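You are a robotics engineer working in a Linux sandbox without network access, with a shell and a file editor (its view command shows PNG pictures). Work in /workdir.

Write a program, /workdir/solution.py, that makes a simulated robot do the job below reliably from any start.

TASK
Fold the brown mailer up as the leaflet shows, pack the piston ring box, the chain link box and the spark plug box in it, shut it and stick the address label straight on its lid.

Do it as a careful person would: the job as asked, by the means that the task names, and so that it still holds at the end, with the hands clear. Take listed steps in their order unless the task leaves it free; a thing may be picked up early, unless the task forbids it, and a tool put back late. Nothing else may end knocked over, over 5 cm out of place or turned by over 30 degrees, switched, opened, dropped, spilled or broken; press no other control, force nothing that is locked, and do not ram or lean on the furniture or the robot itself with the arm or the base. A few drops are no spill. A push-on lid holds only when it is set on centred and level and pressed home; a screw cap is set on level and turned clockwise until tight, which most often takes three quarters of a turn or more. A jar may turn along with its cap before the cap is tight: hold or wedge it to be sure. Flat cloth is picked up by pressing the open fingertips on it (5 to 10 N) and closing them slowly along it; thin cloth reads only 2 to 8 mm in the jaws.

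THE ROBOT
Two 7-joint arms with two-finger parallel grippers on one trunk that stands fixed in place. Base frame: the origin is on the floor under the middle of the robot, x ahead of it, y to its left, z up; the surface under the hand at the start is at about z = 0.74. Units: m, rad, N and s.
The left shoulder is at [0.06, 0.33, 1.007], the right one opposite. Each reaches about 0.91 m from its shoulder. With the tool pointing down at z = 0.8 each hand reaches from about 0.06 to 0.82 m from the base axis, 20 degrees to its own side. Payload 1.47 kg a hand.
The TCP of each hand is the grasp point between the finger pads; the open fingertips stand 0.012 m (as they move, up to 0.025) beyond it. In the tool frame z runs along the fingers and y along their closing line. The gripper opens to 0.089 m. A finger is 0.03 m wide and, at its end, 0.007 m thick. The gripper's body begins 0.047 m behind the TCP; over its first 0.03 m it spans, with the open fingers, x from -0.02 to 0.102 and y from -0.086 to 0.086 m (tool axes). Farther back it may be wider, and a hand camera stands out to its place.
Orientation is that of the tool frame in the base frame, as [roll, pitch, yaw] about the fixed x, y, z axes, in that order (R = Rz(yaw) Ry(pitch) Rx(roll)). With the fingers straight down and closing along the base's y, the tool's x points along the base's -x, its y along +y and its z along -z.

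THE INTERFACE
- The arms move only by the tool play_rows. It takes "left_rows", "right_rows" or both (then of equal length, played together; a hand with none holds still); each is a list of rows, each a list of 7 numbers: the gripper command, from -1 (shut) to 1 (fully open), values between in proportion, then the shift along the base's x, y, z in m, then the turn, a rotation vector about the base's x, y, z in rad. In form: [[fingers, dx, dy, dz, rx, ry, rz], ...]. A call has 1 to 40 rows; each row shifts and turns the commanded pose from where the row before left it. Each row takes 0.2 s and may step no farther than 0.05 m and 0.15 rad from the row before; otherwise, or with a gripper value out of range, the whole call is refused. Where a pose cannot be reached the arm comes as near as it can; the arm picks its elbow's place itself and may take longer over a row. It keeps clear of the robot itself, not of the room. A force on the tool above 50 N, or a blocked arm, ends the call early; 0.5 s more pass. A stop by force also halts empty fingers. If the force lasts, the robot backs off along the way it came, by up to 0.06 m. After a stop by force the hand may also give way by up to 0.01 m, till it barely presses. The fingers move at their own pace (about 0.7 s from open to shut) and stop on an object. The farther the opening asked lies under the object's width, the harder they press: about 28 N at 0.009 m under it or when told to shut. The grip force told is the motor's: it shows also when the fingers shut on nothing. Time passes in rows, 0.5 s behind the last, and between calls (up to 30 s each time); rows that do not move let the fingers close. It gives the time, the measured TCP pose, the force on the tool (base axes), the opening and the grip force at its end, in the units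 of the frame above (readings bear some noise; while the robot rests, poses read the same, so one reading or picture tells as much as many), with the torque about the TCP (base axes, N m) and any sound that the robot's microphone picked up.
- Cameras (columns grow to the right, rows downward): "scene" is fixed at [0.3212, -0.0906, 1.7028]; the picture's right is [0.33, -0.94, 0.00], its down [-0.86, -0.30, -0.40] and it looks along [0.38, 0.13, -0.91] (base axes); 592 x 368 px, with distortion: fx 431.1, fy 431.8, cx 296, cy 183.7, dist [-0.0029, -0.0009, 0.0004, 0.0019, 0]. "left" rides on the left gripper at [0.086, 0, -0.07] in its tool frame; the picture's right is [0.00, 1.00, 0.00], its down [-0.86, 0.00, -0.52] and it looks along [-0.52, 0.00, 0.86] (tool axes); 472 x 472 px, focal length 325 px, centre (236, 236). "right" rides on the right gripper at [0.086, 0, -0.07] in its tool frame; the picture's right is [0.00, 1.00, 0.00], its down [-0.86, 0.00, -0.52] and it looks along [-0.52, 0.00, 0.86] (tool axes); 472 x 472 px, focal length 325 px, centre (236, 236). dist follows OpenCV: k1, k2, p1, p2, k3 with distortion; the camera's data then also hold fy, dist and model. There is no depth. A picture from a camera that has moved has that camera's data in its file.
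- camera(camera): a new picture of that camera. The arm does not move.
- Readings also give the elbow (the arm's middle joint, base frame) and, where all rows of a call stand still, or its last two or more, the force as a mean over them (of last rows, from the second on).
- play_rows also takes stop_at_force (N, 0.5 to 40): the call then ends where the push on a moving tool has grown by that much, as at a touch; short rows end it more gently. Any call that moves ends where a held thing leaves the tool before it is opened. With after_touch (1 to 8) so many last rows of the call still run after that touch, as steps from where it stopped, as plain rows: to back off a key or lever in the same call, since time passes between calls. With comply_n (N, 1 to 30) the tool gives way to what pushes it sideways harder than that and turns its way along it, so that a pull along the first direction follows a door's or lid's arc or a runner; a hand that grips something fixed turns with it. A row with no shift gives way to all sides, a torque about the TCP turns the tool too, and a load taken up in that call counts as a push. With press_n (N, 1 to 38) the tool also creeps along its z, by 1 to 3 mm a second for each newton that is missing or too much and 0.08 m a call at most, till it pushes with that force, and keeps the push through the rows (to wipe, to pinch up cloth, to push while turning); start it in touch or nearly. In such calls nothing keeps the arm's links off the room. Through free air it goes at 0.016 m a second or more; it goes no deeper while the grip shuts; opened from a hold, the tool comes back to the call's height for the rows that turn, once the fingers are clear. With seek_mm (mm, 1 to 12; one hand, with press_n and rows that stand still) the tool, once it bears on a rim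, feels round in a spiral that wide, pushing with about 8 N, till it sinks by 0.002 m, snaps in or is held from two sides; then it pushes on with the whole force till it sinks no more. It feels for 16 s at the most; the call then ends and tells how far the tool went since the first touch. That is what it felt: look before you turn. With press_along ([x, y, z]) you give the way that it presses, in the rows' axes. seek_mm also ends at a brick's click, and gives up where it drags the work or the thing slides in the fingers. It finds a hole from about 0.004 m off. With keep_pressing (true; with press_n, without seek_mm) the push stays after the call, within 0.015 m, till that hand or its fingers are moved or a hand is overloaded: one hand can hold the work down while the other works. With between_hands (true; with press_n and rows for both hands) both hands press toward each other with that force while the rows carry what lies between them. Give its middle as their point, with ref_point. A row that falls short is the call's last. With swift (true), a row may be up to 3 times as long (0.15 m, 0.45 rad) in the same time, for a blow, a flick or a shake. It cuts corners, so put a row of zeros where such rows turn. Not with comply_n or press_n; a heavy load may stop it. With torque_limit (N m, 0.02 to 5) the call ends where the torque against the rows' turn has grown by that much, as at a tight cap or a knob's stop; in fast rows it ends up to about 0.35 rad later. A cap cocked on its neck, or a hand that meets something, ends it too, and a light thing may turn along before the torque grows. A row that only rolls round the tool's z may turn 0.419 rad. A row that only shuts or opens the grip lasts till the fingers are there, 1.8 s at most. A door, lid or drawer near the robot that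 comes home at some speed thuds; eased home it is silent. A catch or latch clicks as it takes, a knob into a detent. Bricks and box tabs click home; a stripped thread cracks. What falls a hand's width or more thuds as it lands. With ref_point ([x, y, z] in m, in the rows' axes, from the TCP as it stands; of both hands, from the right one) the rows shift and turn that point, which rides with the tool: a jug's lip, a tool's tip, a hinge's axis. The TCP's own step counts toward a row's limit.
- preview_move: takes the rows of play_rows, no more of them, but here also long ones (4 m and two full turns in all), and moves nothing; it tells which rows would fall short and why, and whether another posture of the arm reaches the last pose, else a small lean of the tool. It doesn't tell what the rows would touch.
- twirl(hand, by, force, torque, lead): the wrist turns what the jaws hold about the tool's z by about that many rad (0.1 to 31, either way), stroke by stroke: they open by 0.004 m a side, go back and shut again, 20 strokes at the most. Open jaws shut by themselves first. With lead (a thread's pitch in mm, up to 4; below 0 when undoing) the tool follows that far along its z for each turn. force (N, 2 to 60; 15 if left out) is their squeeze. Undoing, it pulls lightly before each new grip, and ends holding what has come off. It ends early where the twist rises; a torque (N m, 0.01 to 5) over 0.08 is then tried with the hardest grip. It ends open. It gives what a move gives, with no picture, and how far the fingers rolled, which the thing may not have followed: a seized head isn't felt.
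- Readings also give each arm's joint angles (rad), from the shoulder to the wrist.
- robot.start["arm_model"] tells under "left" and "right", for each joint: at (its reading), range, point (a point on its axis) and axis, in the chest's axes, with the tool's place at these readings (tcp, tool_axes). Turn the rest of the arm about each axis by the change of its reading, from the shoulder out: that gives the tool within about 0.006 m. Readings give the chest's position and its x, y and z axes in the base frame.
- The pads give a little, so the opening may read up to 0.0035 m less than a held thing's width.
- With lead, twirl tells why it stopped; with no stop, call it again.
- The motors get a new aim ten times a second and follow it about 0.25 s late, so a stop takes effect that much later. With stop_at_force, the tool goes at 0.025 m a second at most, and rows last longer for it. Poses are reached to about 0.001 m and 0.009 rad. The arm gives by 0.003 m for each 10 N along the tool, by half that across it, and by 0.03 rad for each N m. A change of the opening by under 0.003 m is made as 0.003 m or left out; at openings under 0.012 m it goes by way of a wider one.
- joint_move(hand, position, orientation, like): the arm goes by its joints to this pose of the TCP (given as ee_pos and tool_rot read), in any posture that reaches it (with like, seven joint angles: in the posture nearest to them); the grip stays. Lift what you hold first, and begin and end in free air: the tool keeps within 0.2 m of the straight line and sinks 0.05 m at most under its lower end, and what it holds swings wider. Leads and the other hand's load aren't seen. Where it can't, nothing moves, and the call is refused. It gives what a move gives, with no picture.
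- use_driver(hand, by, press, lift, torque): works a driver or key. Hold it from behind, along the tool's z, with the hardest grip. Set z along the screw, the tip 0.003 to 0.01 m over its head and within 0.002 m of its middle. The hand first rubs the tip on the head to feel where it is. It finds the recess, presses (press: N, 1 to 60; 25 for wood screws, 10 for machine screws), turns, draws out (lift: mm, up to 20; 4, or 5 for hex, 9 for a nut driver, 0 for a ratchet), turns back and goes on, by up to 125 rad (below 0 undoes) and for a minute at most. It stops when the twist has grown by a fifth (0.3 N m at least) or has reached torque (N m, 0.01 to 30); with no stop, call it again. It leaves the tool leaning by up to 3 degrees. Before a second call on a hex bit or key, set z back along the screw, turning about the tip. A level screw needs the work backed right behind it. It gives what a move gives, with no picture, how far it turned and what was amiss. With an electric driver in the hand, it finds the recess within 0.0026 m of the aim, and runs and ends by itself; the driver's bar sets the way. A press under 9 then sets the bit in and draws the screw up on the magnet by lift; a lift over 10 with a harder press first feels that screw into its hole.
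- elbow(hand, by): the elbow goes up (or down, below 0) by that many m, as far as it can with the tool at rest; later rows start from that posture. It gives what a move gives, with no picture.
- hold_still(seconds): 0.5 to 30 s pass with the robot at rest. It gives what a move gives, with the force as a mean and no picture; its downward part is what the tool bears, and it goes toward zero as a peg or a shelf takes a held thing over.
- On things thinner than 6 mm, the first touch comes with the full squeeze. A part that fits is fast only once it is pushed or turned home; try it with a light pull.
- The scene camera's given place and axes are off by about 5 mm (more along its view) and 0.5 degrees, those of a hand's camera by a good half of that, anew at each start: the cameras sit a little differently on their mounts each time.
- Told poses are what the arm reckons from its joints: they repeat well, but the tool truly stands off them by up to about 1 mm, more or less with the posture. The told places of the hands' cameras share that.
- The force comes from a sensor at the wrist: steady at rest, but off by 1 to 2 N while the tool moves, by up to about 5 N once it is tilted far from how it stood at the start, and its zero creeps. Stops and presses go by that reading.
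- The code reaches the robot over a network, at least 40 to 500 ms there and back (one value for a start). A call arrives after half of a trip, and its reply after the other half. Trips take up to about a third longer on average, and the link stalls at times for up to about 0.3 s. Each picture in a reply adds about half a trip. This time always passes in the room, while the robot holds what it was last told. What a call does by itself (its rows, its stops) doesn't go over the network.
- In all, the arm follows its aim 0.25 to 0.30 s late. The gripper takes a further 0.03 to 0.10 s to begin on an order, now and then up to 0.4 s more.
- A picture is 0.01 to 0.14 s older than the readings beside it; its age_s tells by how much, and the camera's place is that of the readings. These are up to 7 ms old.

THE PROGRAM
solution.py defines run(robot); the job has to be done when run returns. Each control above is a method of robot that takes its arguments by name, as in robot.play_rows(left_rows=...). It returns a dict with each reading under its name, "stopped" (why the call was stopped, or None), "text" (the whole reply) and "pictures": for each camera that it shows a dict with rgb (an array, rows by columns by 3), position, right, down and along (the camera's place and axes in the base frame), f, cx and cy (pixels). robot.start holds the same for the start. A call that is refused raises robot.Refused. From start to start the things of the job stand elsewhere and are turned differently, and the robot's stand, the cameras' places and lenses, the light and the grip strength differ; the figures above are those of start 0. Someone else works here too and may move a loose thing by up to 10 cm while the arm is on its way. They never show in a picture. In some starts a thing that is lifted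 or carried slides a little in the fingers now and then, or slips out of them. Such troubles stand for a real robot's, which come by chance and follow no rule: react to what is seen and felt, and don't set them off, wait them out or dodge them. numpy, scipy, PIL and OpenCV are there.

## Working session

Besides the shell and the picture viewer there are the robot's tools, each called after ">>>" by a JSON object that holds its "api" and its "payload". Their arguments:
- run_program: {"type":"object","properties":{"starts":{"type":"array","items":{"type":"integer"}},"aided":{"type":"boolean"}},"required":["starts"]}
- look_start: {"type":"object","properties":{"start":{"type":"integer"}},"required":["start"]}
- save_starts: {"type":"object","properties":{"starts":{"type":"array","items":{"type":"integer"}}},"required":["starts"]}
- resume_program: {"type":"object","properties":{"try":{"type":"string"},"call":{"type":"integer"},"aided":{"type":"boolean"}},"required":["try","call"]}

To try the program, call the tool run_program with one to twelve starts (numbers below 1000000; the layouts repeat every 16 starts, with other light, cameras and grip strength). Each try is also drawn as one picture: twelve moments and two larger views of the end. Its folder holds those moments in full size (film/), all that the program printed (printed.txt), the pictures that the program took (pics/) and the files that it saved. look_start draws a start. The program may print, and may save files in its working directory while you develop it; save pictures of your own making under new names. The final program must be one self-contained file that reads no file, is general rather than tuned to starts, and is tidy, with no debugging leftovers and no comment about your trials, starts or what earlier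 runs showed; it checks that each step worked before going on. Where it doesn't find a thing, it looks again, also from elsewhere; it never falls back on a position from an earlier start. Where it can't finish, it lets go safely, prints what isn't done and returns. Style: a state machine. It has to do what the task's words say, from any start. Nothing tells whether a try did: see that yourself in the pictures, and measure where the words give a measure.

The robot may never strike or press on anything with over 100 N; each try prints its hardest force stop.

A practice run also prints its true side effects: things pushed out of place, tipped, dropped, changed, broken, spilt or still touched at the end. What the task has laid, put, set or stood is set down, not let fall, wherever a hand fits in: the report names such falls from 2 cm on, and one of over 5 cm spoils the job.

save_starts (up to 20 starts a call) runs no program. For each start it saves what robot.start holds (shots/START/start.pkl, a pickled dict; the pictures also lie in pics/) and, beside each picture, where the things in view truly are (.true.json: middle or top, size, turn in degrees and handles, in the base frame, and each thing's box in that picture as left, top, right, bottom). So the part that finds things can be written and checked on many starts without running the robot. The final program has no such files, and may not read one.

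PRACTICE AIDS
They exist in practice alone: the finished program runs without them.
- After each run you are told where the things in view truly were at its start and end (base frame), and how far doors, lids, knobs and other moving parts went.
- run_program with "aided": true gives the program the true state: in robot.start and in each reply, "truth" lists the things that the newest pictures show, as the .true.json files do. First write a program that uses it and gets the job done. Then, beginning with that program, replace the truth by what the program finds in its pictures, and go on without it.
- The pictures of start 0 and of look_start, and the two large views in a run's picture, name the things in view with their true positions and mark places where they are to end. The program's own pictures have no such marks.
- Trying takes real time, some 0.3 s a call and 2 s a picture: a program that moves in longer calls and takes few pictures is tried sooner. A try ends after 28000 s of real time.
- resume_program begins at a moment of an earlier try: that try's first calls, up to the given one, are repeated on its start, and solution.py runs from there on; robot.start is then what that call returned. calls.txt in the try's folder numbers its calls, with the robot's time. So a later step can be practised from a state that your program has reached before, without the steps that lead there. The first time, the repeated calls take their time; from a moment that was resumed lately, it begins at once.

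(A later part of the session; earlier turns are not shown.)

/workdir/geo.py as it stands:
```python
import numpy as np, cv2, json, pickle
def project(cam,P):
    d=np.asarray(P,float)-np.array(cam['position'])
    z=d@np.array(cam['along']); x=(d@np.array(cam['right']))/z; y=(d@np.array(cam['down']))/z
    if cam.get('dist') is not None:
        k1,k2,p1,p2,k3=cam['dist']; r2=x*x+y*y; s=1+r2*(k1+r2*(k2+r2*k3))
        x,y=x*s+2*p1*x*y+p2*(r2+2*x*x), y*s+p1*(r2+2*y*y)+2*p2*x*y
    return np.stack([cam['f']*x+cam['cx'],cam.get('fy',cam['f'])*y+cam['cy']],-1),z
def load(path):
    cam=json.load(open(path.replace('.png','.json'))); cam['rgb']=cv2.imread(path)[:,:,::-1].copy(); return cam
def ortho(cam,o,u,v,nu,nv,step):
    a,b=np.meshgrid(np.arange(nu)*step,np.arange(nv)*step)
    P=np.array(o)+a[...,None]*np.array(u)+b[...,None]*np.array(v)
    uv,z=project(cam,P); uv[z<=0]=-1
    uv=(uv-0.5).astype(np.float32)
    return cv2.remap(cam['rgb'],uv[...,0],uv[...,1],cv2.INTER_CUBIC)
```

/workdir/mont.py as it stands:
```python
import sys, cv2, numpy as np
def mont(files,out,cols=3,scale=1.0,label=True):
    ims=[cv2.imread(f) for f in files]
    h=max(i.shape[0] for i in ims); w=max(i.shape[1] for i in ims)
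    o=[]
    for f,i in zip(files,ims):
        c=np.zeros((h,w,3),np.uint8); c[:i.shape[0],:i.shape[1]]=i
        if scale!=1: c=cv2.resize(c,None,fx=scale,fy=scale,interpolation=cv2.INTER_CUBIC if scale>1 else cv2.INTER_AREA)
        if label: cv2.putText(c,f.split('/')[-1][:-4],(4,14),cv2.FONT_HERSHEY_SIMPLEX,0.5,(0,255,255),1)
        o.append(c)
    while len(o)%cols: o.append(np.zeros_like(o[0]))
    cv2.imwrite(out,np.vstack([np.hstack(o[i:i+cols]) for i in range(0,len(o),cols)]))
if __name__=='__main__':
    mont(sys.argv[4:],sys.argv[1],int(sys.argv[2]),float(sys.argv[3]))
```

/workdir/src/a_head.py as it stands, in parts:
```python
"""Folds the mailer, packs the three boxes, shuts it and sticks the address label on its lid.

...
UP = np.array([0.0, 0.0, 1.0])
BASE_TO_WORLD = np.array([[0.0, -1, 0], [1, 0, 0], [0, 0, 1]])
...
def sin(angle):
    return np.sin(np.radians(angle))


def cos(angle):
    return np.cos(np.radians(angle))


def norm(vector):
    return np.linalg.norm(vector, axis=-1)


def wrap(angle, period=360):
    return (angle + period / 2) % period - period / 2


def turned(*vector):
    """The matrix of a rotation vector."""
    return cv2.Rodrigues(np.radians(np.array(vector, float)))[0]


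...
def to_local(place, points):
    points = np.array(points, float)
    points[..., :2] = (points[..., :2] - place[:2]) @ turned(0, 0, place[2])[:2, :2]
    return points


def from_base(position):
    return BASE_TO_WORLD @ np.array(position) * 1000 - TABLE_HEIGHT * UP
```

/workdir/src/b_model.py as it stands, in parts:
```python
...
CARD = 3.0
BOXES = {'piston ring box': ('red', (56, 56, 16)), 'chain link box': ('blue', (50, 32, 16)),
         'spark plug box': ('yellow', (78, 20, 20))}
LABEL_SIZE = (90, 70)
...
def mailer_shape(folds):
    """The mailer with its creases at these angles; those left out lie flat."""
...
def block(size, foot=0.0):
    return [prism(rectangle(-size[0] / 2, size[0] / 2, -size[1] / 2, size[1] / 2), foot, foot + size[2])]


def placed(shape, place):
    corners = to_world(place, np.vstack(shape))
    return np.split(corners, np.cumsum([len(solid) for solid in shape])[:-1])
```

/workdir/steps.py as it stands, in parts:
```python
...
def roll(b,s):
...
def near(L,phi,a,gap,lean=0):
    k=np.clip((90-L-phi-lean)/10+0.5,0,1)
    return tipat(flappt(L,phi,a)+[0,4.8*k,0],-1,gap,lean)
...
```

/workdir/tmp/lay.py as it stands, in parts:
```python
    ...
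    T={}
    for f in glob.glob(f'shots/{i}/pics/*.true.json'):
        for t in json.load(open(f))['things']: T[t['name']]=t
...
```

```bash
cd /workdir; python3 mont.py tmp/m.png 4 0.8 $(for i in 0 1 2 3 6 7 8 10; do ls runs/083_start$i/pics/*_scene.png | tail -1; done); ls runs/083_start3/pics/*.png;  python3 mont.py tmp/m2.png 5 0.7 $(ls runs/083_start3/pics/*_{left,right}.png); grep -h -i 'reach' runs/083_start*/calls.txt | head -3 | cut -c1-300; head -c 1500 runs/083_start10/calls.txt
```

```text
runs/083_start3/pics/000_left.png
runs/083_start3/pics/000_right.png
runs/083_start3/pics/000_scene.png
runs/083_start3/pics/002_scene.png
runs/083_start3/pics/007_left.png
runs/083_start3/pics/010_left.png
runs/083_start3/pics/012_left.png
runs/083_start3/pics/015_left.png
runs/083_start3/pics/018_left.png
runs/083_start3/pics/020_left.png
runs/083_start3/pics/026_right.png
runs/083_start3/pics/029_right.png
runs/083_start3/pics/031_right.png
runs/083_start3/pics/034_right.png
1 3.5 s play_rows
2 3.6 s camera
3 4.8 s joint_move
4 5.7 s joint_move
5 10.2 s play_rows
6 10.2 s camera
7 16.7 s play_rows
8 17.0 s camera
9 21.0 s play_rows
10 21.1 s camera
11 23.4 s play_rows
12 23.4 s camera
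13 25.0 s play_rows
14 25.1 s camera
15 26.9 s play_rows
16 27.0 s camera
17 28.1 s play_rows
```

View /workdir/tmp/m.png

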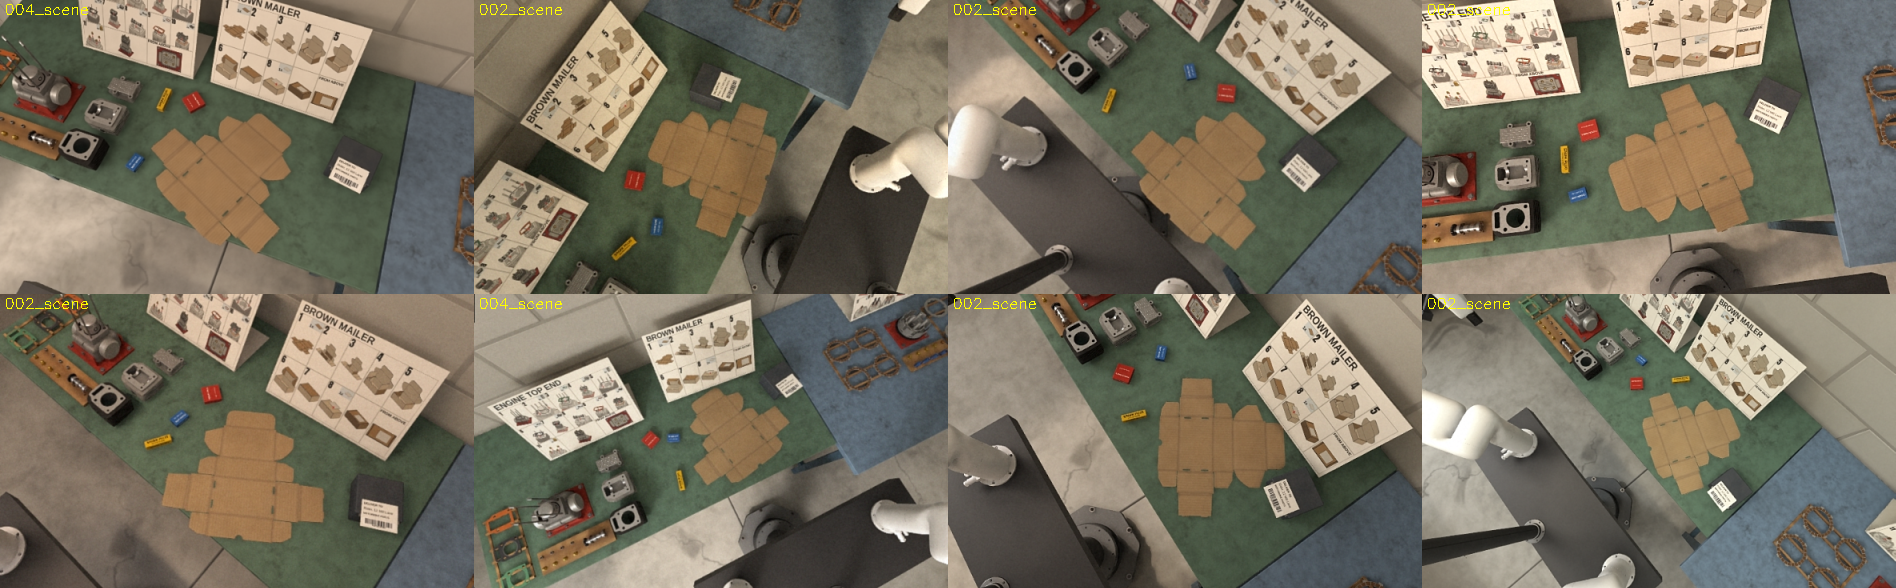

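View /workdir/tmp/m2.png

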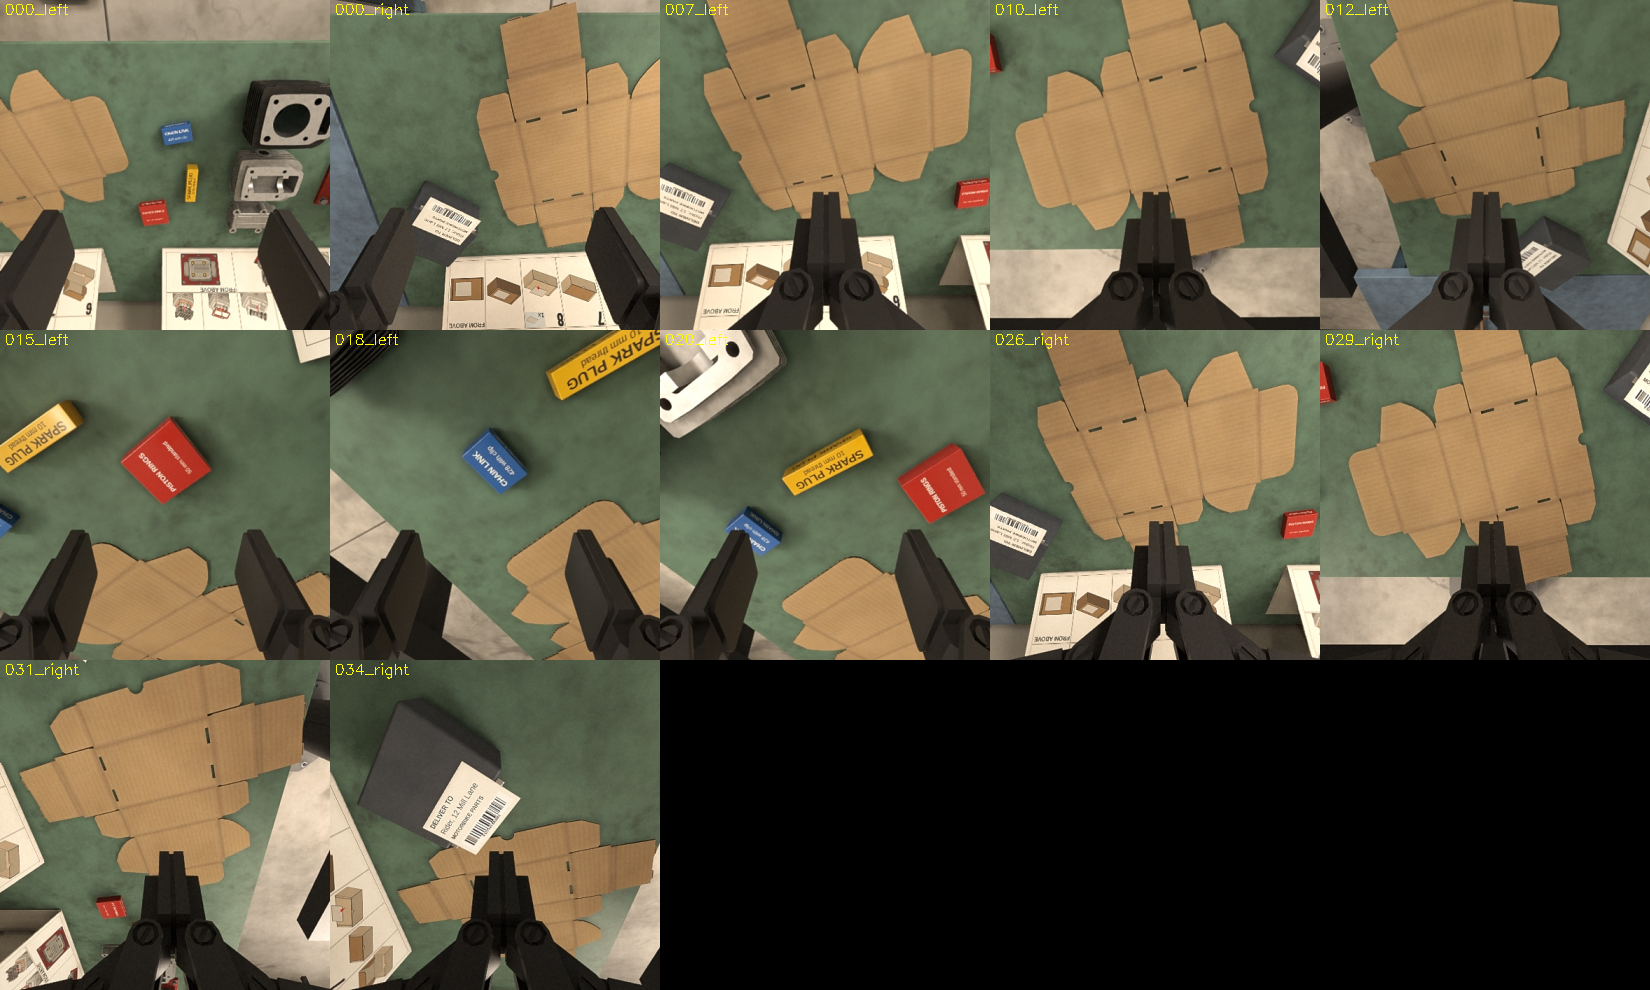

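```bash
cd /workdir && cat > tmp/col.py <<'E'
import json,glob,numpy as np,cv2,sys
sys.path.insert(0,'.')
from geo import *
out={}
for i in range(16):
  for c in('scene','left','right'):
    f=f'shots/{i}/pics/000_{c}.png'; cam=load(f); I=cv2.GaussianBlur(cam['rgb'].astype(np.float32),(0,0),0.8); L=np.log(I+4)
    U=np.dstack([L[...,0]-L[...,1],L[...,2]-L[...,1],L.mean(-1)])
    # table mode
    m=(U[...,0]<-0.05)&(U[...,1]<-0.03)&(U[...,0]>-0.7)&(U[...,1]>-0.6)&(I.mean(-1)>25)
    H,xe,ye=np.histogram2d(U[m][:,0],U[m][:,1],bins=(35,30),range=((-0.7,0),(-0.6,0))); H=cv2.GaussianBlur(H,(0,0),1); a,b=np.unravel_index(H.argmax(),H.shape); t=np.array([xe[a]+.01,ye[b]+.01])
    mt=np.linalg.norm(U[...,:2]-t,axis=-1)<0.1; t=np.median(U[mt],0)
    out.setdefault('table',[]).append(np.r_[t,mt.mean(),U[mt].std(0)])
    for th in json.load(open(f.replace('.png','.true.json')))['things']:
        n=th['name']
        if n in('piston ring box','chain link box','spark plug box','address label','label feeder') or 'outer wall' in n or n.endswith('lid'):
            yaw=np.radians(th['yaw']); s=np.array(th['size']); g=np.stack(np.meshgrid(np.linspace(-.3,.3,7),np.linspace(-.3,.3,7)),-1).reshape(-1,2)*s[:2]
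            P=np.c_[g@np.array([[np.cos(yaw),np.sin(yaw)],[-np.sin(yaw),np.cos(yaw)]]),np.full(len(g),s[2]/2)]+th['centre']; uv,z=project(cam,P); uv=uv.astype(int)
            if c=='scene' and 'box' in n: continue
            if (uv<0).any() or (uv[:,0]>=I.shape[1]).any() or (uv[:,1]>=I.shape[0]).any(): continue
            out.setdefault('card' if 'mailer' in n else n,[]).append(np.median(U[uv[:,1],uv[:,0]],0)-t)
np.set_printoptions(precision=2,suppress=True)
for k,v in out.items():
    v=np.array(v); print(k,len(v)); [print('   ',p,np.percentile(v,p,axis=0)) for p in(0,15,50,85,100)]
E
python3 tmp/col.py
```

```text
Traceback (most recent call last):
  File "/workdir/tmp/col.py", line 17, in <module>
    yaw=np.radians(th['yaw']); s=np.array(th['size']); g=np.stack(np.meshgrid(np.linspace(-.3,.3,7),np.linspace(-.3,.3,7)),-1).reshape(-1,2)*s[:2]
                   ~~^^^^^^^
KeyError: 'yaw'
```

```bash
cd /workdir && sed -i "s/th\['yaw'\]/th.get('yaw',0)/" tmp/col.py && python3 tmp/col.py
```

```text
Traceback (most recent call last):
  File "/workdir/tmp/col.py", line 17, in <module>
    yaw=np.radians(th.get('yaw',0)); s=np.array(th['size']); g=np.stack(np.meshgrid(np.linspace(-.3,.3,7),np.linspace(-.3,.3,7)),-1).reshape(-1,2)*s[:2]
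                                                ~~^^^^^^^^
KeyError: 'size'
```

```bash
cd /workdir && sed -i "s/th\['size'\]/th.get('size',[.03,.03,0])/" tmp/col.py && python3 tmp/col.py
```

```text
table 48
    0 [-0.27 -0.32  4.22  0.1   0.01  0.01  0.08]
    15 [-0.19 -0.25  4.34  0.18  0.02  0.01  0.12]
    50 [-0.15 -0.22  4.47  0.29  0.02  0.02  0.15]
    85 [-0.12 -0.19  4.61  0.4   0.02  0.02  0.21]
    100 [-0.04 -0.15  4.75  0.51  0.02  0.03  0.29]
address label 31
    0 [ 0.18  0.08 -0.91]
    15 [ 0.22  0.12 -0.15]
    50 [0.23 0.12 0.78]
    85 [0.24 0.14 0.85]
    100 [0.26 0.2  1.01]
card 52
    0 [ 0.17 -0.17 -0.71]
    15 [ 0.38 -0.15  0.27]
    50 [ 0.39 -0.14  0.33]
    85 [ 0.41 -0.12  0.44]
    100 [0.42 0.17 1.09]
piston ring box 19
    0 [ 0.25 -0.08 -0.59]
    15 [ 1.05 -0.05 -0.22]
    50 [ 1.17 -0.02 -0.16]
    85 [ 1.32  0.01 -0.02]
    100 [1.42 0.12 0.09]
chain link box 17
    0 [-0.21  0.47  0.05]
    15 [-0.19  0.49  0.1 ]
    50 [-0.12  0.52  0.16]
    85 [-0.07  0.57  0.25]
    100 [-0.04  0.6   0.28]
spark plug box 15
    0 [ 0.21 -1.48 -0.82]
    15 [ 0.43 -1.16 -0.  ]
    50 [ 0.44 -1.    0.09]
    85 [ 0.45 -0.82  0.14]
    100 [0.45 0.17 0.3 ]
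label feeder 10
    0 [ 0.17  0.12 -0.67]
    15 [ 0.18  0.13 -0.41]
    50 [ 0.19  0.18 -0.29]
    85 [ 0.21  0.19 -0.2 ]
    100 [0.23 0.2  0.98]
```

```bash
cd /workdir && cat > src/c_vision.py <<'E'

# Vision

# Log ratios of red and of blue to green, against those of the table.
HUES = {'table': (0, 0), 'grey': (0.22, 0.12), 'card': (0.39, -0.14), 'red': (1.0, -0.02), 'blue': (-0.12, 0.5),
        'yellow': (0.44, -0.8)}
KINDS = [*HUES, 'white', 'dark']


class Camera:
    """What is learnt about one camera: the table's colour in its pictures and the error of its mount."""

    def __init__(self):
        self.tint, self.mount = None, np.zeros(6)

    def kinds(self, rgb):
        """The index into KINDS of each pixel."""
        log = np.log(cv2.GaussianBlur(rgb, (0, 0), 0.7) + 4)
        hue, light = log[..., [0, 2]] - log[..., [1]], log.mean(-1)
        if self.tint is None:
            green = np.where((abs(hue[..., 0] - hue[..., 1]) < 0.3) & (light > 3.6), hue.sum(-1), 9)
            self.tint = np.median(np.dstack([hue, light])[green <= np.percentile(green, 5)], 0)
        for _ in range(3):
            table = norm(hue - self.tint[:2]) < 0.07
            if table.mean() > 0.03:
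                self.tint = np.r_[np.median(hue[table], 0), np.median(light[table])]
        kinds = np.argmin([norm(hue - self.tint[:2] - known) for known in HUES.values()], 0)
        grey, light = kinds == KINDS.index('grey'), light - self.tint[2]
        kinds[grey & (light > 0.4)] = KINDS.index('white')
        kinds[(grey & (light < -0.1)) | (light < -1.2)] = KINDS.index('dark')
        return kinds


class View:
    """One picture with its camera."""

    def __init__(self, picture, camera, table):
        self.camera = camera
        self.given_position = from_base(picture['position']) - table * UP
        self.given_axes = BASE_TO_WORLD @ np.array([picture['right'], picture['down'], picture['along']]).T
        self.focal = np.array([picture['f'], picture.get('fy', picture['f'])])
        self.centre = np.array([picture['cx'], picture['cy']]) - 0.5
        self.distortion = np.zeros(5) if picture.get('dist') is None else picture['dist']
        self.rgb = np.asarray(picture['rgb'], np.float32)
        self.kinds = camera.kinds(self.rgb)

    @property
    def position(self):
        return self.given_position + self.given_axes @ self.camera.mount[:3]

    def project(self, points):
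        seen = (points - self.position) @ self.given_axes @ turned(*self.camera.mount[3:])
        x, y = np.moveaxis(np.clip(seen[..., :2] / np.maximum(seen[..., 2:], 1), -4, 4), -1, 0)
        k1, k2, p1, p2, k3 = self.distortion
        square = np.minimum(x * x + y * y, 3)
        radial = 1 + square * (k1 + square * (k2 + square * k3))
        return np.stack([x * radial + 2 * p1 * x * y + p2 * (square + 2 * x * x),
                         y * radial + 2 * p2 * x * y + p1 * (square + 2 * y * y)], -1) * self.focal + self.centre

    def mask(self, *kinds):
        return np.isin(self.kinds, [KINDS.index(kind) for kind in kinds]).astype(np.float32)

    def evidence(self, kind):
        """1 where a pixel is of this kind, -1 where it is not, little where the robot may hide it."""
        if kind == 'white':
            return 2 * self.mask(kind) - 1
        return 2 * self.mask(kind) - 1 + self.mask('dark') + 0.7 * self.mask('grey', 'white')

    def share(self, points, *kinds):
        """The share of these points that show one of the kinds."""
        return float(sample(self.mask(*kinds), self.project(points)[None]).mean())


def sample(image, pixels):
    return cv2.remap(image, pixels.astype(np.float32), None, cv2.INTER_LINEAR)


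def silhouette(outlines, size):
    """The mask that convex solids cover, from their corners in pixels."""
    mask = np.zeros(size, np.uint8)
    for corners in outlines:
        cv2.fillConvexPoly(mask, cv2.convexHull(np.round(corners * 8).astype(np.int32)), 1, shift=3)
    return mask


def grid(xs, ys, z=0.0):
    return np.stack(np.broadcast_arrays(np.array(xs)[None], np.array(ys)[:, None], z), -1).astype(float)


def search(view, kind, shape, near, reach, turns, cell, level=0.0):
    """The place within reach of near where the shape best matches pixels of its kind, and how well (up to 1)."""
    half, slack = int(norm(np.vstack(shape)[:, :2]).max() / cell) + 12, int(reach / cell)
    span = np.arange(-half - slack, half + slack + 1) * cell
    evidence = sample(view.evidence(kind), view.project(grid(near[0] + span, near[1] + span, level)))
    if kind != 'card':
        evidence = cv2.morphologyEx(evidence, cv2.MORPH_CLOSE, np.ones((int(6 / cell) * 2 + 1,) * 2))
    eye, best = view.position, (None, -1.0)
    for turn in turns:
        shadows = [eye[:2] + (solid - eye)[:, :2] * (eye[2] - level) / np.maximum(eye[2] - solid[:, 2:], 20)
                   for solid in placed(shape, (*near[:2], turn))]
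        inside = silhouette([(shadow - near[:2]) / cell + half for shadow in shadows], (2 * half + 1,) * 2)
        around = cv2.dilate(inside, np.ones((3, 3)), iterations=4) - inside
        pattern = inside / max(inside.sum(), 1) - around / max(around.sum(), 1)
        _, score, _, at = cv2.minMaxLoc(cv2.matchTemplate(evidence, pattern.astype(np.float32) / 2, cv2.TM_CCORR))
        if score > best[1]:
            best = np.r_[near[:2] + (np.array(at) - slack) * cell, turn], score
    return best


def outline_points(view, solids):
    """Points on the solids' joint outline, as weights on their corners, with their pixels and outward normals."""
    pixels = view.project(np.vstack(solids))
    starts = np.cumsum([0] + [len(solid) for solid in solids])
    weights, normals = [], []
    for start, end in zip(starts, starts[1:]):
        hull = start + cv2.convexHull(pixels[start:end].astype(np.float32), returnPoints=False).ravel()
        for first, second in zip(hull, np.roll(hull, -1)):
            along = pixels[second] - pixels[first]
            count = min(int(norm(along) / 4), 60)
            if count:
                part = (np.arange(count) + 0.5) / count
                weights.append(np.zeros((count, len(pixels))))
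                weights[-1][:, first], weights[-1][:, second] = 1 - part, part
                normals.append(np.tile(np.array([along[1], -along[0]]) / norm(along), (count, 1)))
    weights, normals = np.vstack(weights), np.vstack(normals)
    at = view.project(weights @ np.vstack(solids))
    covered = silhouette(np.split(pixels, starts[1:-1]), view.kinds.shape).astype(np.float32)
    keep = sample(covered, at[:, None] + normals[:, None] * np.array([[2.0], [4.0]])).max(1) < 0.5
    keep &= ((at > 4) & (at < np.array(view.kinds.shape[::-1]) - 5)).all(1)
    return weights[keep], at[keep], normals[keep]


def edges(view, solids, kind, beyond, reach):
    """Where the picture passes from kind to one of beyond, near the outline: weights, normals and positions."""
    weights, at, normals = outline_points(view, solids)
    if not len(at):
        return weights, normals, np.zeros(0)
    offsets = np.arange(-reach - 3.5, reach + 4, 0.5)
    line = at[:, None] + offsets[:, None] * normals[:, None]
    inside, outside = (ndimage.uniform_filter1d(sample(view.mask(*kinds), line), 3) for kinds in ([kind], beyond))
    passing = np.minimum(inside[:, 2:-12], outside[:, 12:-2])
    best = np.argmax((passing > 0.8) * 100.0 - abs(offsets[7:-7]), 1)
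    rows = np.arange(len(at))
    found, offset = passing[rows, best] > 0.8, offsets[7:-7][best]
    for _ in range(2):
        colours = sample(view.rgb, at[:, None] + (offset[:, None] + np.arange(-2.5, 3, 0.5))[..., None] * normals[:, None])
        colours -= colours.mean(-1, keepdims=True) * (kind != 'white')
        contrast = colours[:, :1] - colours[:, -1:]
        mix = ((colours - colours[:, -1:]) * contrast).sum(-1) / ((contrast ** 2).sum(-1) + 1)
        offset = offset + (np.clip(mix, 0, 1).sum(1) - 5.5) / 2
    return weights[found], normals[found], ((at * normals).sum(1) + offset)[found]


def fit(views, build, guess, spread, kind, beyond, reaches=(10, 5, 3)):
    """Moves the values that build makes solids of till their outline lies on the pictures' edges.

    Returns the values, how unsure each of them is, and the share of the edges that the outline meets.
    """
    values = guess = np.array(guess, float)
    for reach in reaches:
        found = [(view, *edges(view, build(values), kind, beyond, reach)) for view in views]

        def misses(trial):
            corners = np.vstack(build(trial))
            return np.concatenate([(view.project(weights @ corners) * normals).sum(1) - positions
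                                   for view, weights, normals, positions in found] + [(trial - guess) / spread])

        result = least_squares(lambda change: misses(values + change), np.zeros(len(values)), loss='cauchy',
                               f_scale=reach / 4, diff_step=1e-4, max_nfev=15)
        values = values + result.x
    met = abs(misses(values)[:-len(values)]) < 1.5
    unsure = np.sqrt(np.diag(np.linalg.inv(result.jac.T @ result.jac + 1e-6 * np.eye(len(values)))))
    return values, unsure, met.sum() / (len(met) + 3)


def agreement(views, solids):
    """How much card the solids cover in the pictures, less what else they cover."""
    return sum(float((silhouette([view.project(solid) for solid in solids], view.kinds.shape)
                      * view.card).sum()) for view in views)


def calibrate(views, place):
    """Finds the errors of the cameras' mounts from views of the flat mailer, and with them its place."""
    cameras, flat = list({id(view.camera): view.camera for view in views}.values()), mailer_shape({})

    def build(values):
        for camera, mount in zip(cameras, values[3:].reshape(-1, 6)):
            camera.mount = mount
        return placed(flat, values[:3])

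    spread = np.r_[30, 30, 10, np.tile([1, 1, 1, 0.1, 0.1, 0.1], len(cameras))]
    values, _, met = fit(views, build, np.r_[place, np.zeros(6 * len(cameras))], spread, 'card', ['table'],
                         (12, 8, 4, 3))
    return values[:3], met

E
cat > tmp/tv1.py <<'E'
import pickle,time,sys
exec(open('src/a_head.py').read()+open('src/b_model.py').read()+open('src/c_vision.py').read())
np.set_printoptions(precision=1,suppress=True,linewidth=200)
def tplace(t): return np.r_[from_base(t['centre'])[:2],t['yaw']+90]
ims=[]
for s in (1,2,3,6,7,8):
    P=pickle.load(open(f'runs/083_start{s}/pics.pkl','rb')); T=P[-1][2]; t0=time.time()
    C={c:Camera() for c in('scene','left','right')}; V=[View(p,C[c],0) for c,p,_ in P]; t1=time.time()
    flat=mailer_shape({}); pl,sc=search(V[0],'card',flat,np.array([0,520.]),330,np.arange(-180,180,5),6); t2=time.time()
    tr=tplace(T['brown mailer']); print(s,'search',pl-tr,round(sc,2))
    hv=[1,2,3,7,8,9]; single=[fit([V[i]],lambda v:placed(flat,v),pl,[30,30,10],'card',['table'],(14,8,4,3)) for i in hv]
    print('  raw',*[r[0]-tr for r in single]); t3=time.time()
    pl,met=calibrate([V[0]]+[V[i] for i in hv],np.mean([r[0] for r in single],0)); t4=time.time()
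    print('  cal',pl-tr,round(met,2),*[np.round(c.mount,2).tolist() for c in C.values()])
    print('  after',*[fit([V[i]],lambda v:placed(flat,v),pl,[30,30,10],'card',['table'])[0]-pl for i in [0]+hv+[10]])
    for k,(n,(col,size)) in enumerate(BOXES.items()):
        tr=tplace(T[n]); p,sc=search(V[0],col,block(size),np.array([0,520.]),520,np.arange(-90,90,10),3,size[2]/2); d=p-tr; d[2]=wrap(d[2],90)
        p2,sc2=search(V[4+k],col,block(size),p,110,np.arange(-90,90,6),2,size[2]/2); p3,un,met=fit([V[4+k]],lambda v:placed(block(size),v),p2,[10,10,10],col,['table','card']); e=p3-tr; e[2]=wrap(e[2],90)
        print('  ',col,d,round(sc,2),round(sc2,2),e,round(met,2),end='')
    lab=block((*LABEL_SIZE,0),75); tr=tplace(T['address label']); p,sc=search(V[0],'white',lab,np.array([0,520.]),520,np.arange(-90,90,10),3,75)
    p2,sc2=search(V[10],'white',lab,p,60,np.arange(-90,90,6),2,75); p3,un,met=fit([V[10]],lambda v:placed(lab,v),p2,[10,10,10],'white',['table','card','dark','grey'])
    print('\n   label',p-tr,round(sc,2),round(sc2,2),p3-tr,round(met,2),'times',np.diff([t0,t1,t2,t3,t4,time.time()]))
    col=np.array([[60,120,60],[140,140,140],[80,140,200],[0,0,255],[255,0,0],[0,255,255],[255,255,255],[20,20,20]],np.uint8)
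    ims.append(np.hstack([cv2.resize(col[V[i].kinds],(int(V[i].kinds.shape[1]*260/V[i].kinds.shape[0]),260),interpolation=0) for i in(0,1,3,4,6,10)]))
cv2.imwrite('tmp/k.png',np.vstack(ims[:4]))
E
python3 tmp/tv1.py
```

```text
1 search [-4.  0.  1.] 0.88
  raw [-2.5 -1.7 -0.3] [ 3.4  3.1 -0.2] [-2.1  2.8  0.3] [ 1.6  5.6 -0. ] [-2.9 -4.7 -0.1] [-7.2  1.6 -0.1]
  cal [-0.5  0.6 -0.2] 0.94 [0.27, -0.23, 6.68, 0.15, 0.15, -0.01] [-0.52, 0.73, 5.09, -0.06, -0.02, -0.11] [0.23, -2.09, -6.73, 0.27, 0.27, 0.1]
  after [-0.1  0.  -0. ] [0.7 0.3 0. ] [1.2 0.8 0. ] [ 0.4 -0.1 -0. ] [-0.8 -0.6 -0. ] [-1.  -0.2  0. ] [-0.4 -0.3  0.1] [ 0.3 -0.4  0.1]
   red [0. 1. 0.] 0.87 0.9 [ 0.8  0.1 -0. ] 0.83   blue [ 1.  0. -4.] 0.91 0.92 [ 1.2  0.3 -0.2] 0.86   yellow [ 1.  1. -3.] 0.89 0.92 [ 1.9 -0.9 -0.3] 0.87
   label [-1.  1.  4.] 0.91 0.95 [-1.2  0.4  0.5] 0.97 times [0.5 0.2 0.3 0.8 0.6]
2 search [-8. -7. -2.] 0.82
  raw [ 4.8 -1.  -0.4] [ 0.6 -1.3 -0.4] [ 0.4 -1.3  0. ] [ 2.9  0.7 -0.3] [ 1.4 -0.1 -0.3] [ 0.6  2.9 -0.6]
  cal [ 0.3 -0.4 -0.5] 0.97 [0.02, -0.08, 8.28, 0.02, 0.75, 0.46] [1.51, 0.79, 4.93, 0.25, 0.11, 0.06] [3.52, -1.14, 5.37, 0.04, -0.36, 0.07]
  after [-0. -0.  0.] [ 0.2 -0.5  0. ] [ 0.6 -0.5 -0. ] [-0.2 -0.4 -0.1] [-0.5  0.9 -0.1] [-0.1  0.9  0. ] [-0.   0.3  0. ] [ 0.4  2.  -0.1]
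   red [ 2. -3.  2.] 0.85 0.89 [ 0.5 -0.7 -0.2] 0.81   blue [ 2. -1.  3.] 0.92 0.91 [ 1.4 -1.2 -0.5] 0.96   yellow [ 5. -1.  4.] 0.85 0.82 [ 1.5 -1.2 -0.3] 0.96
   label [-2. -2.  0.] 0.92 0.95 [ 0.3 -1.5 -0.4] 0.96 times [0.4 0.2 0.4 0.7 0.6]
3 search [1. 1. 0.] 0.92
  raw [ 3.5 -6.2 -0.4] [1.2 8.  0.9] [-1.5  8.6  0.8] [-2.9 -1.3 -0.3] [ 2.2  1.3 -0.2] [ 1.5 -4.1 -0.6]
  cal [ 0.  -0.2 -0.3] 0.95 [-0.19, 0.1, 0.02, -0.12, -0.05, -0.38] [-0.13, 0.31, 13.49, -0.0, -0.36, 0.54] [-3.43, -0.62, 3.63, -0.04, 0.08, 0.04]
  after [ 0.1 -0.1 -0. ] [-0.  -0.4 -0. ] [-0.4  0.6  0.1] [0.8 0.5 0.1] [ 0.2 -0.1 -0.1] [-0.1  0.3  0.1] [-0.1 -0.3  0. ] [ 1.1 -0.5 -0.1]
   red [ 1. -1.  1.] 0.86 0.89 [ 0.4 -1.5  0.2] 0.5   blue [ 1.  0. -1.] 0.92 0.88 [-0.6 -0.1  0. ] 0.73   yellow [ 1. -2.  1.] 0.95 0.89 [-1.2 -0.8  0.6] 0.85
   label [-3. -2.  4.] 0.92 0.93 [-1.2 -0.5  0.2] 0.96 times [0.4 0.2 0.4 0.7 0.6]
6 search [14. 15.  1.] 0.87
  raw [-4.2 -0.3 -0.2] [ 3.4  1.7 -0.1] [-2.5  2.1 -0.3] [-2.3 -3.  -0.3] [ 1.4  3.2 -0.2] [ 2.7  0.6 -0.3]
  cal [-0.1  0.2 -0.1] 0.99 [-0.06, 0.2, 16.49, -0.13, -0.71, -0.03] [-2.11, -1.15, 5.51, 0.0, 0.01, -0.01] [-0.06, 2.22, 5.5, 0.16, -0.05, -0.16]
  after [-0.1 -0.  -0. ] [-0.1  0.3  0. ] [-0.1  0.4  0. ] [ 0.1  0.  -0. ] [-0.  -0.3 -0. ] [-0.1 -0.5  0. ] [ 0.3 -0.   0. ] [1.1 0.5 0.3]
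   red [ 3.  1. -3.] 0.86 0.88 [ 0.4 -1.6  0.1] 0.54   blue [ 1.  2. -6.] 0.92 0.88 [ 0.1 -0.3 -0.2] 0.75   yellow [1. 0. 1.] 0.91 0.81 [-0.2 -0.3  0.3] 0.83
   label [-1. -1.  3.] 0.91 0.56 [ 1.6  9.  -4.2] 0.62 times [0.4 0.2 0.3 0.7 0.6]
7 search [-5.  3. -1.] 0.91
  raw [-1.4 -4.7 -0.6] [-6.4  3.4 -0.1] [-5.8 -1.6 -0.1] [ 4.4 -6.2  0.2] [-6.8  5.3  0.5] [4.5 6.5 0.5]
  cal [-0.2  1.2  0.5] 0.93 [0.3, 0.21, 4.95, -0.07, 0.07, 0.0] [-0.05, 0.06, 8.46, -0.23, 0.36, -0.4] [3.5, 2.3, 4.5, -0.29, 0.17, 0.02]
  after [-0.   0.1 -0. ] [0.2 0.4 0. ] [-0.1  0.9  0. ] [-0.1  0.1 -0.1] [ 0.6 -1.1 -0. ] [-0.2 -0.4 -0. ] [-0.1 -0.8  0.1] [ 1.2 -1.1  0.2]
   red [ 3.  1. -4.] 0.81 0.9 [ 1.1 -1.4  1.5] 0.61   blue [ 2.  1. -7.] 0.9 0.91 [0.3 0.2 0.6] 0.78   yellow [5. 1. 2.] 0.84 0.9 [-0.3  0.5  0.5] 0.83
   label [-3. -1.  0.] 0.92 0.93 [-0.6 -0.1  0.2] 0.97 times [0.4 0.2 0.3 0.8 0.6]
8 search [-24. -10.   0.] 0.91
  raw [ 3.6 -0.6  0.2] [-4.   1.1  0. ] [-0.5 -0.4 -0.1] [ 4.1 -4.1 -0.2] [-2.2  7.  -0.4] [ 5.   3.7 -0.5]
  cal [ 0.4  0.9 -0.3] 0.92 [0.05, 0.05, 15.71, -0.73, 1.11, 0.02] [1.2, -0.97, 5.94, 0.03, 0.09, 0.37] [0.02, -0.17, 3.53, -0.55, 0.31, -0.04]
  after [ 0. -0.  0.] [-1.3 -0.8  0.1] [-0.5 -0.4  0. ] [-0.3 -0.2 -0.1] [0.9 0.1 0. ] [ 0.6  0.6 -0.1] [-0.1 -0.1  0. ] [ 1.6  1.3 -0.3]
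   red [4. 3. 1.] 0.87 0.88 [ 1.   0.2 -0.6] 0.87   blue [5. 0. 4.] 0.89 0.89 [ 1.2 -1.   0.5] 0.88   yellow [ 1.  4. -1.] 0.89 0.91 [0.7 0.2 0.2] 0.85
   label [-1. -1.  3.] 0.92 0.92 [ 0.6  0.  -0.6] 0.95 times [0.4 0.2 0.4 0.8 0.6]
```

```bash
cd /workdir && cat > tmp/tv2.py <<'E'
import pickle,time,sys
exec(open('src/a_head.py').read()+open('src/b_model.py').read()+open('src/c_vision.py').read())
np.set_printoptions(precision=1,suppress=True,linewidth=200)
def tplace(t): return np.r_[from_base(t['centre'])[:2],t['yaw']+90]
flat=mailer_shape({}); R=[]
for s in (1,2,3,6,7,8):
    P=pickle.load(open(f'runs/083_start{s}/pics.pkl','rb')); T=P[-1][2]
    C={c:Camera() for c in('scene','left','right')}; V=[View(p,C[c],0) for c,p,_ in P]; hv=[1,2,3,7,8,9]
    pl,met=calibrate([V[0]]+[V[i] for i in hv],tplace(T['brown mailer']))
    for i in hv:
        p=fit([V[i]],lambda v:placed(flat,v),pl,[30,30,10],'card',['table'])[0]
        w,n,pos=edges(V[i],placed(flat,p),'card',['table'],4); X=w@np.vstack(placed(flat,p)); res=pos-(V[i].project(X)*n).sum(1)
        R.append(np.c_[to_local(p,X),res*norm(X-V[i].position)/325])
R=np.vstack(R); img=np.full((860,1000,3),255,np.uint8); key=np.round(np.c_[abs(R[:,0]),R[:,1]]/9).astype(int)
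for k in np.unique(key,axis=0):
    m=(key==k).all(1)
    if m.sum()>12:
        x,y=abs(R[m,0]).mean(),R[m,1].mean(); r=np.median(R[m,3]); cv2.putText(img,f'{r:.1f}',(int(x*4)+5,int(600-y*2.1)),0,0.42,(0,0,200) if r>0 else (200,0,0),1)
cv2.imwrite('tmp/res.png',img); print(np.median(R[R[:,2]>2,3]),np.median(R[R[:,2]<1,3]))
E
python3 tmp/tv2.py
```

```text
0.12185208326687039 -0.050929821983562634
```

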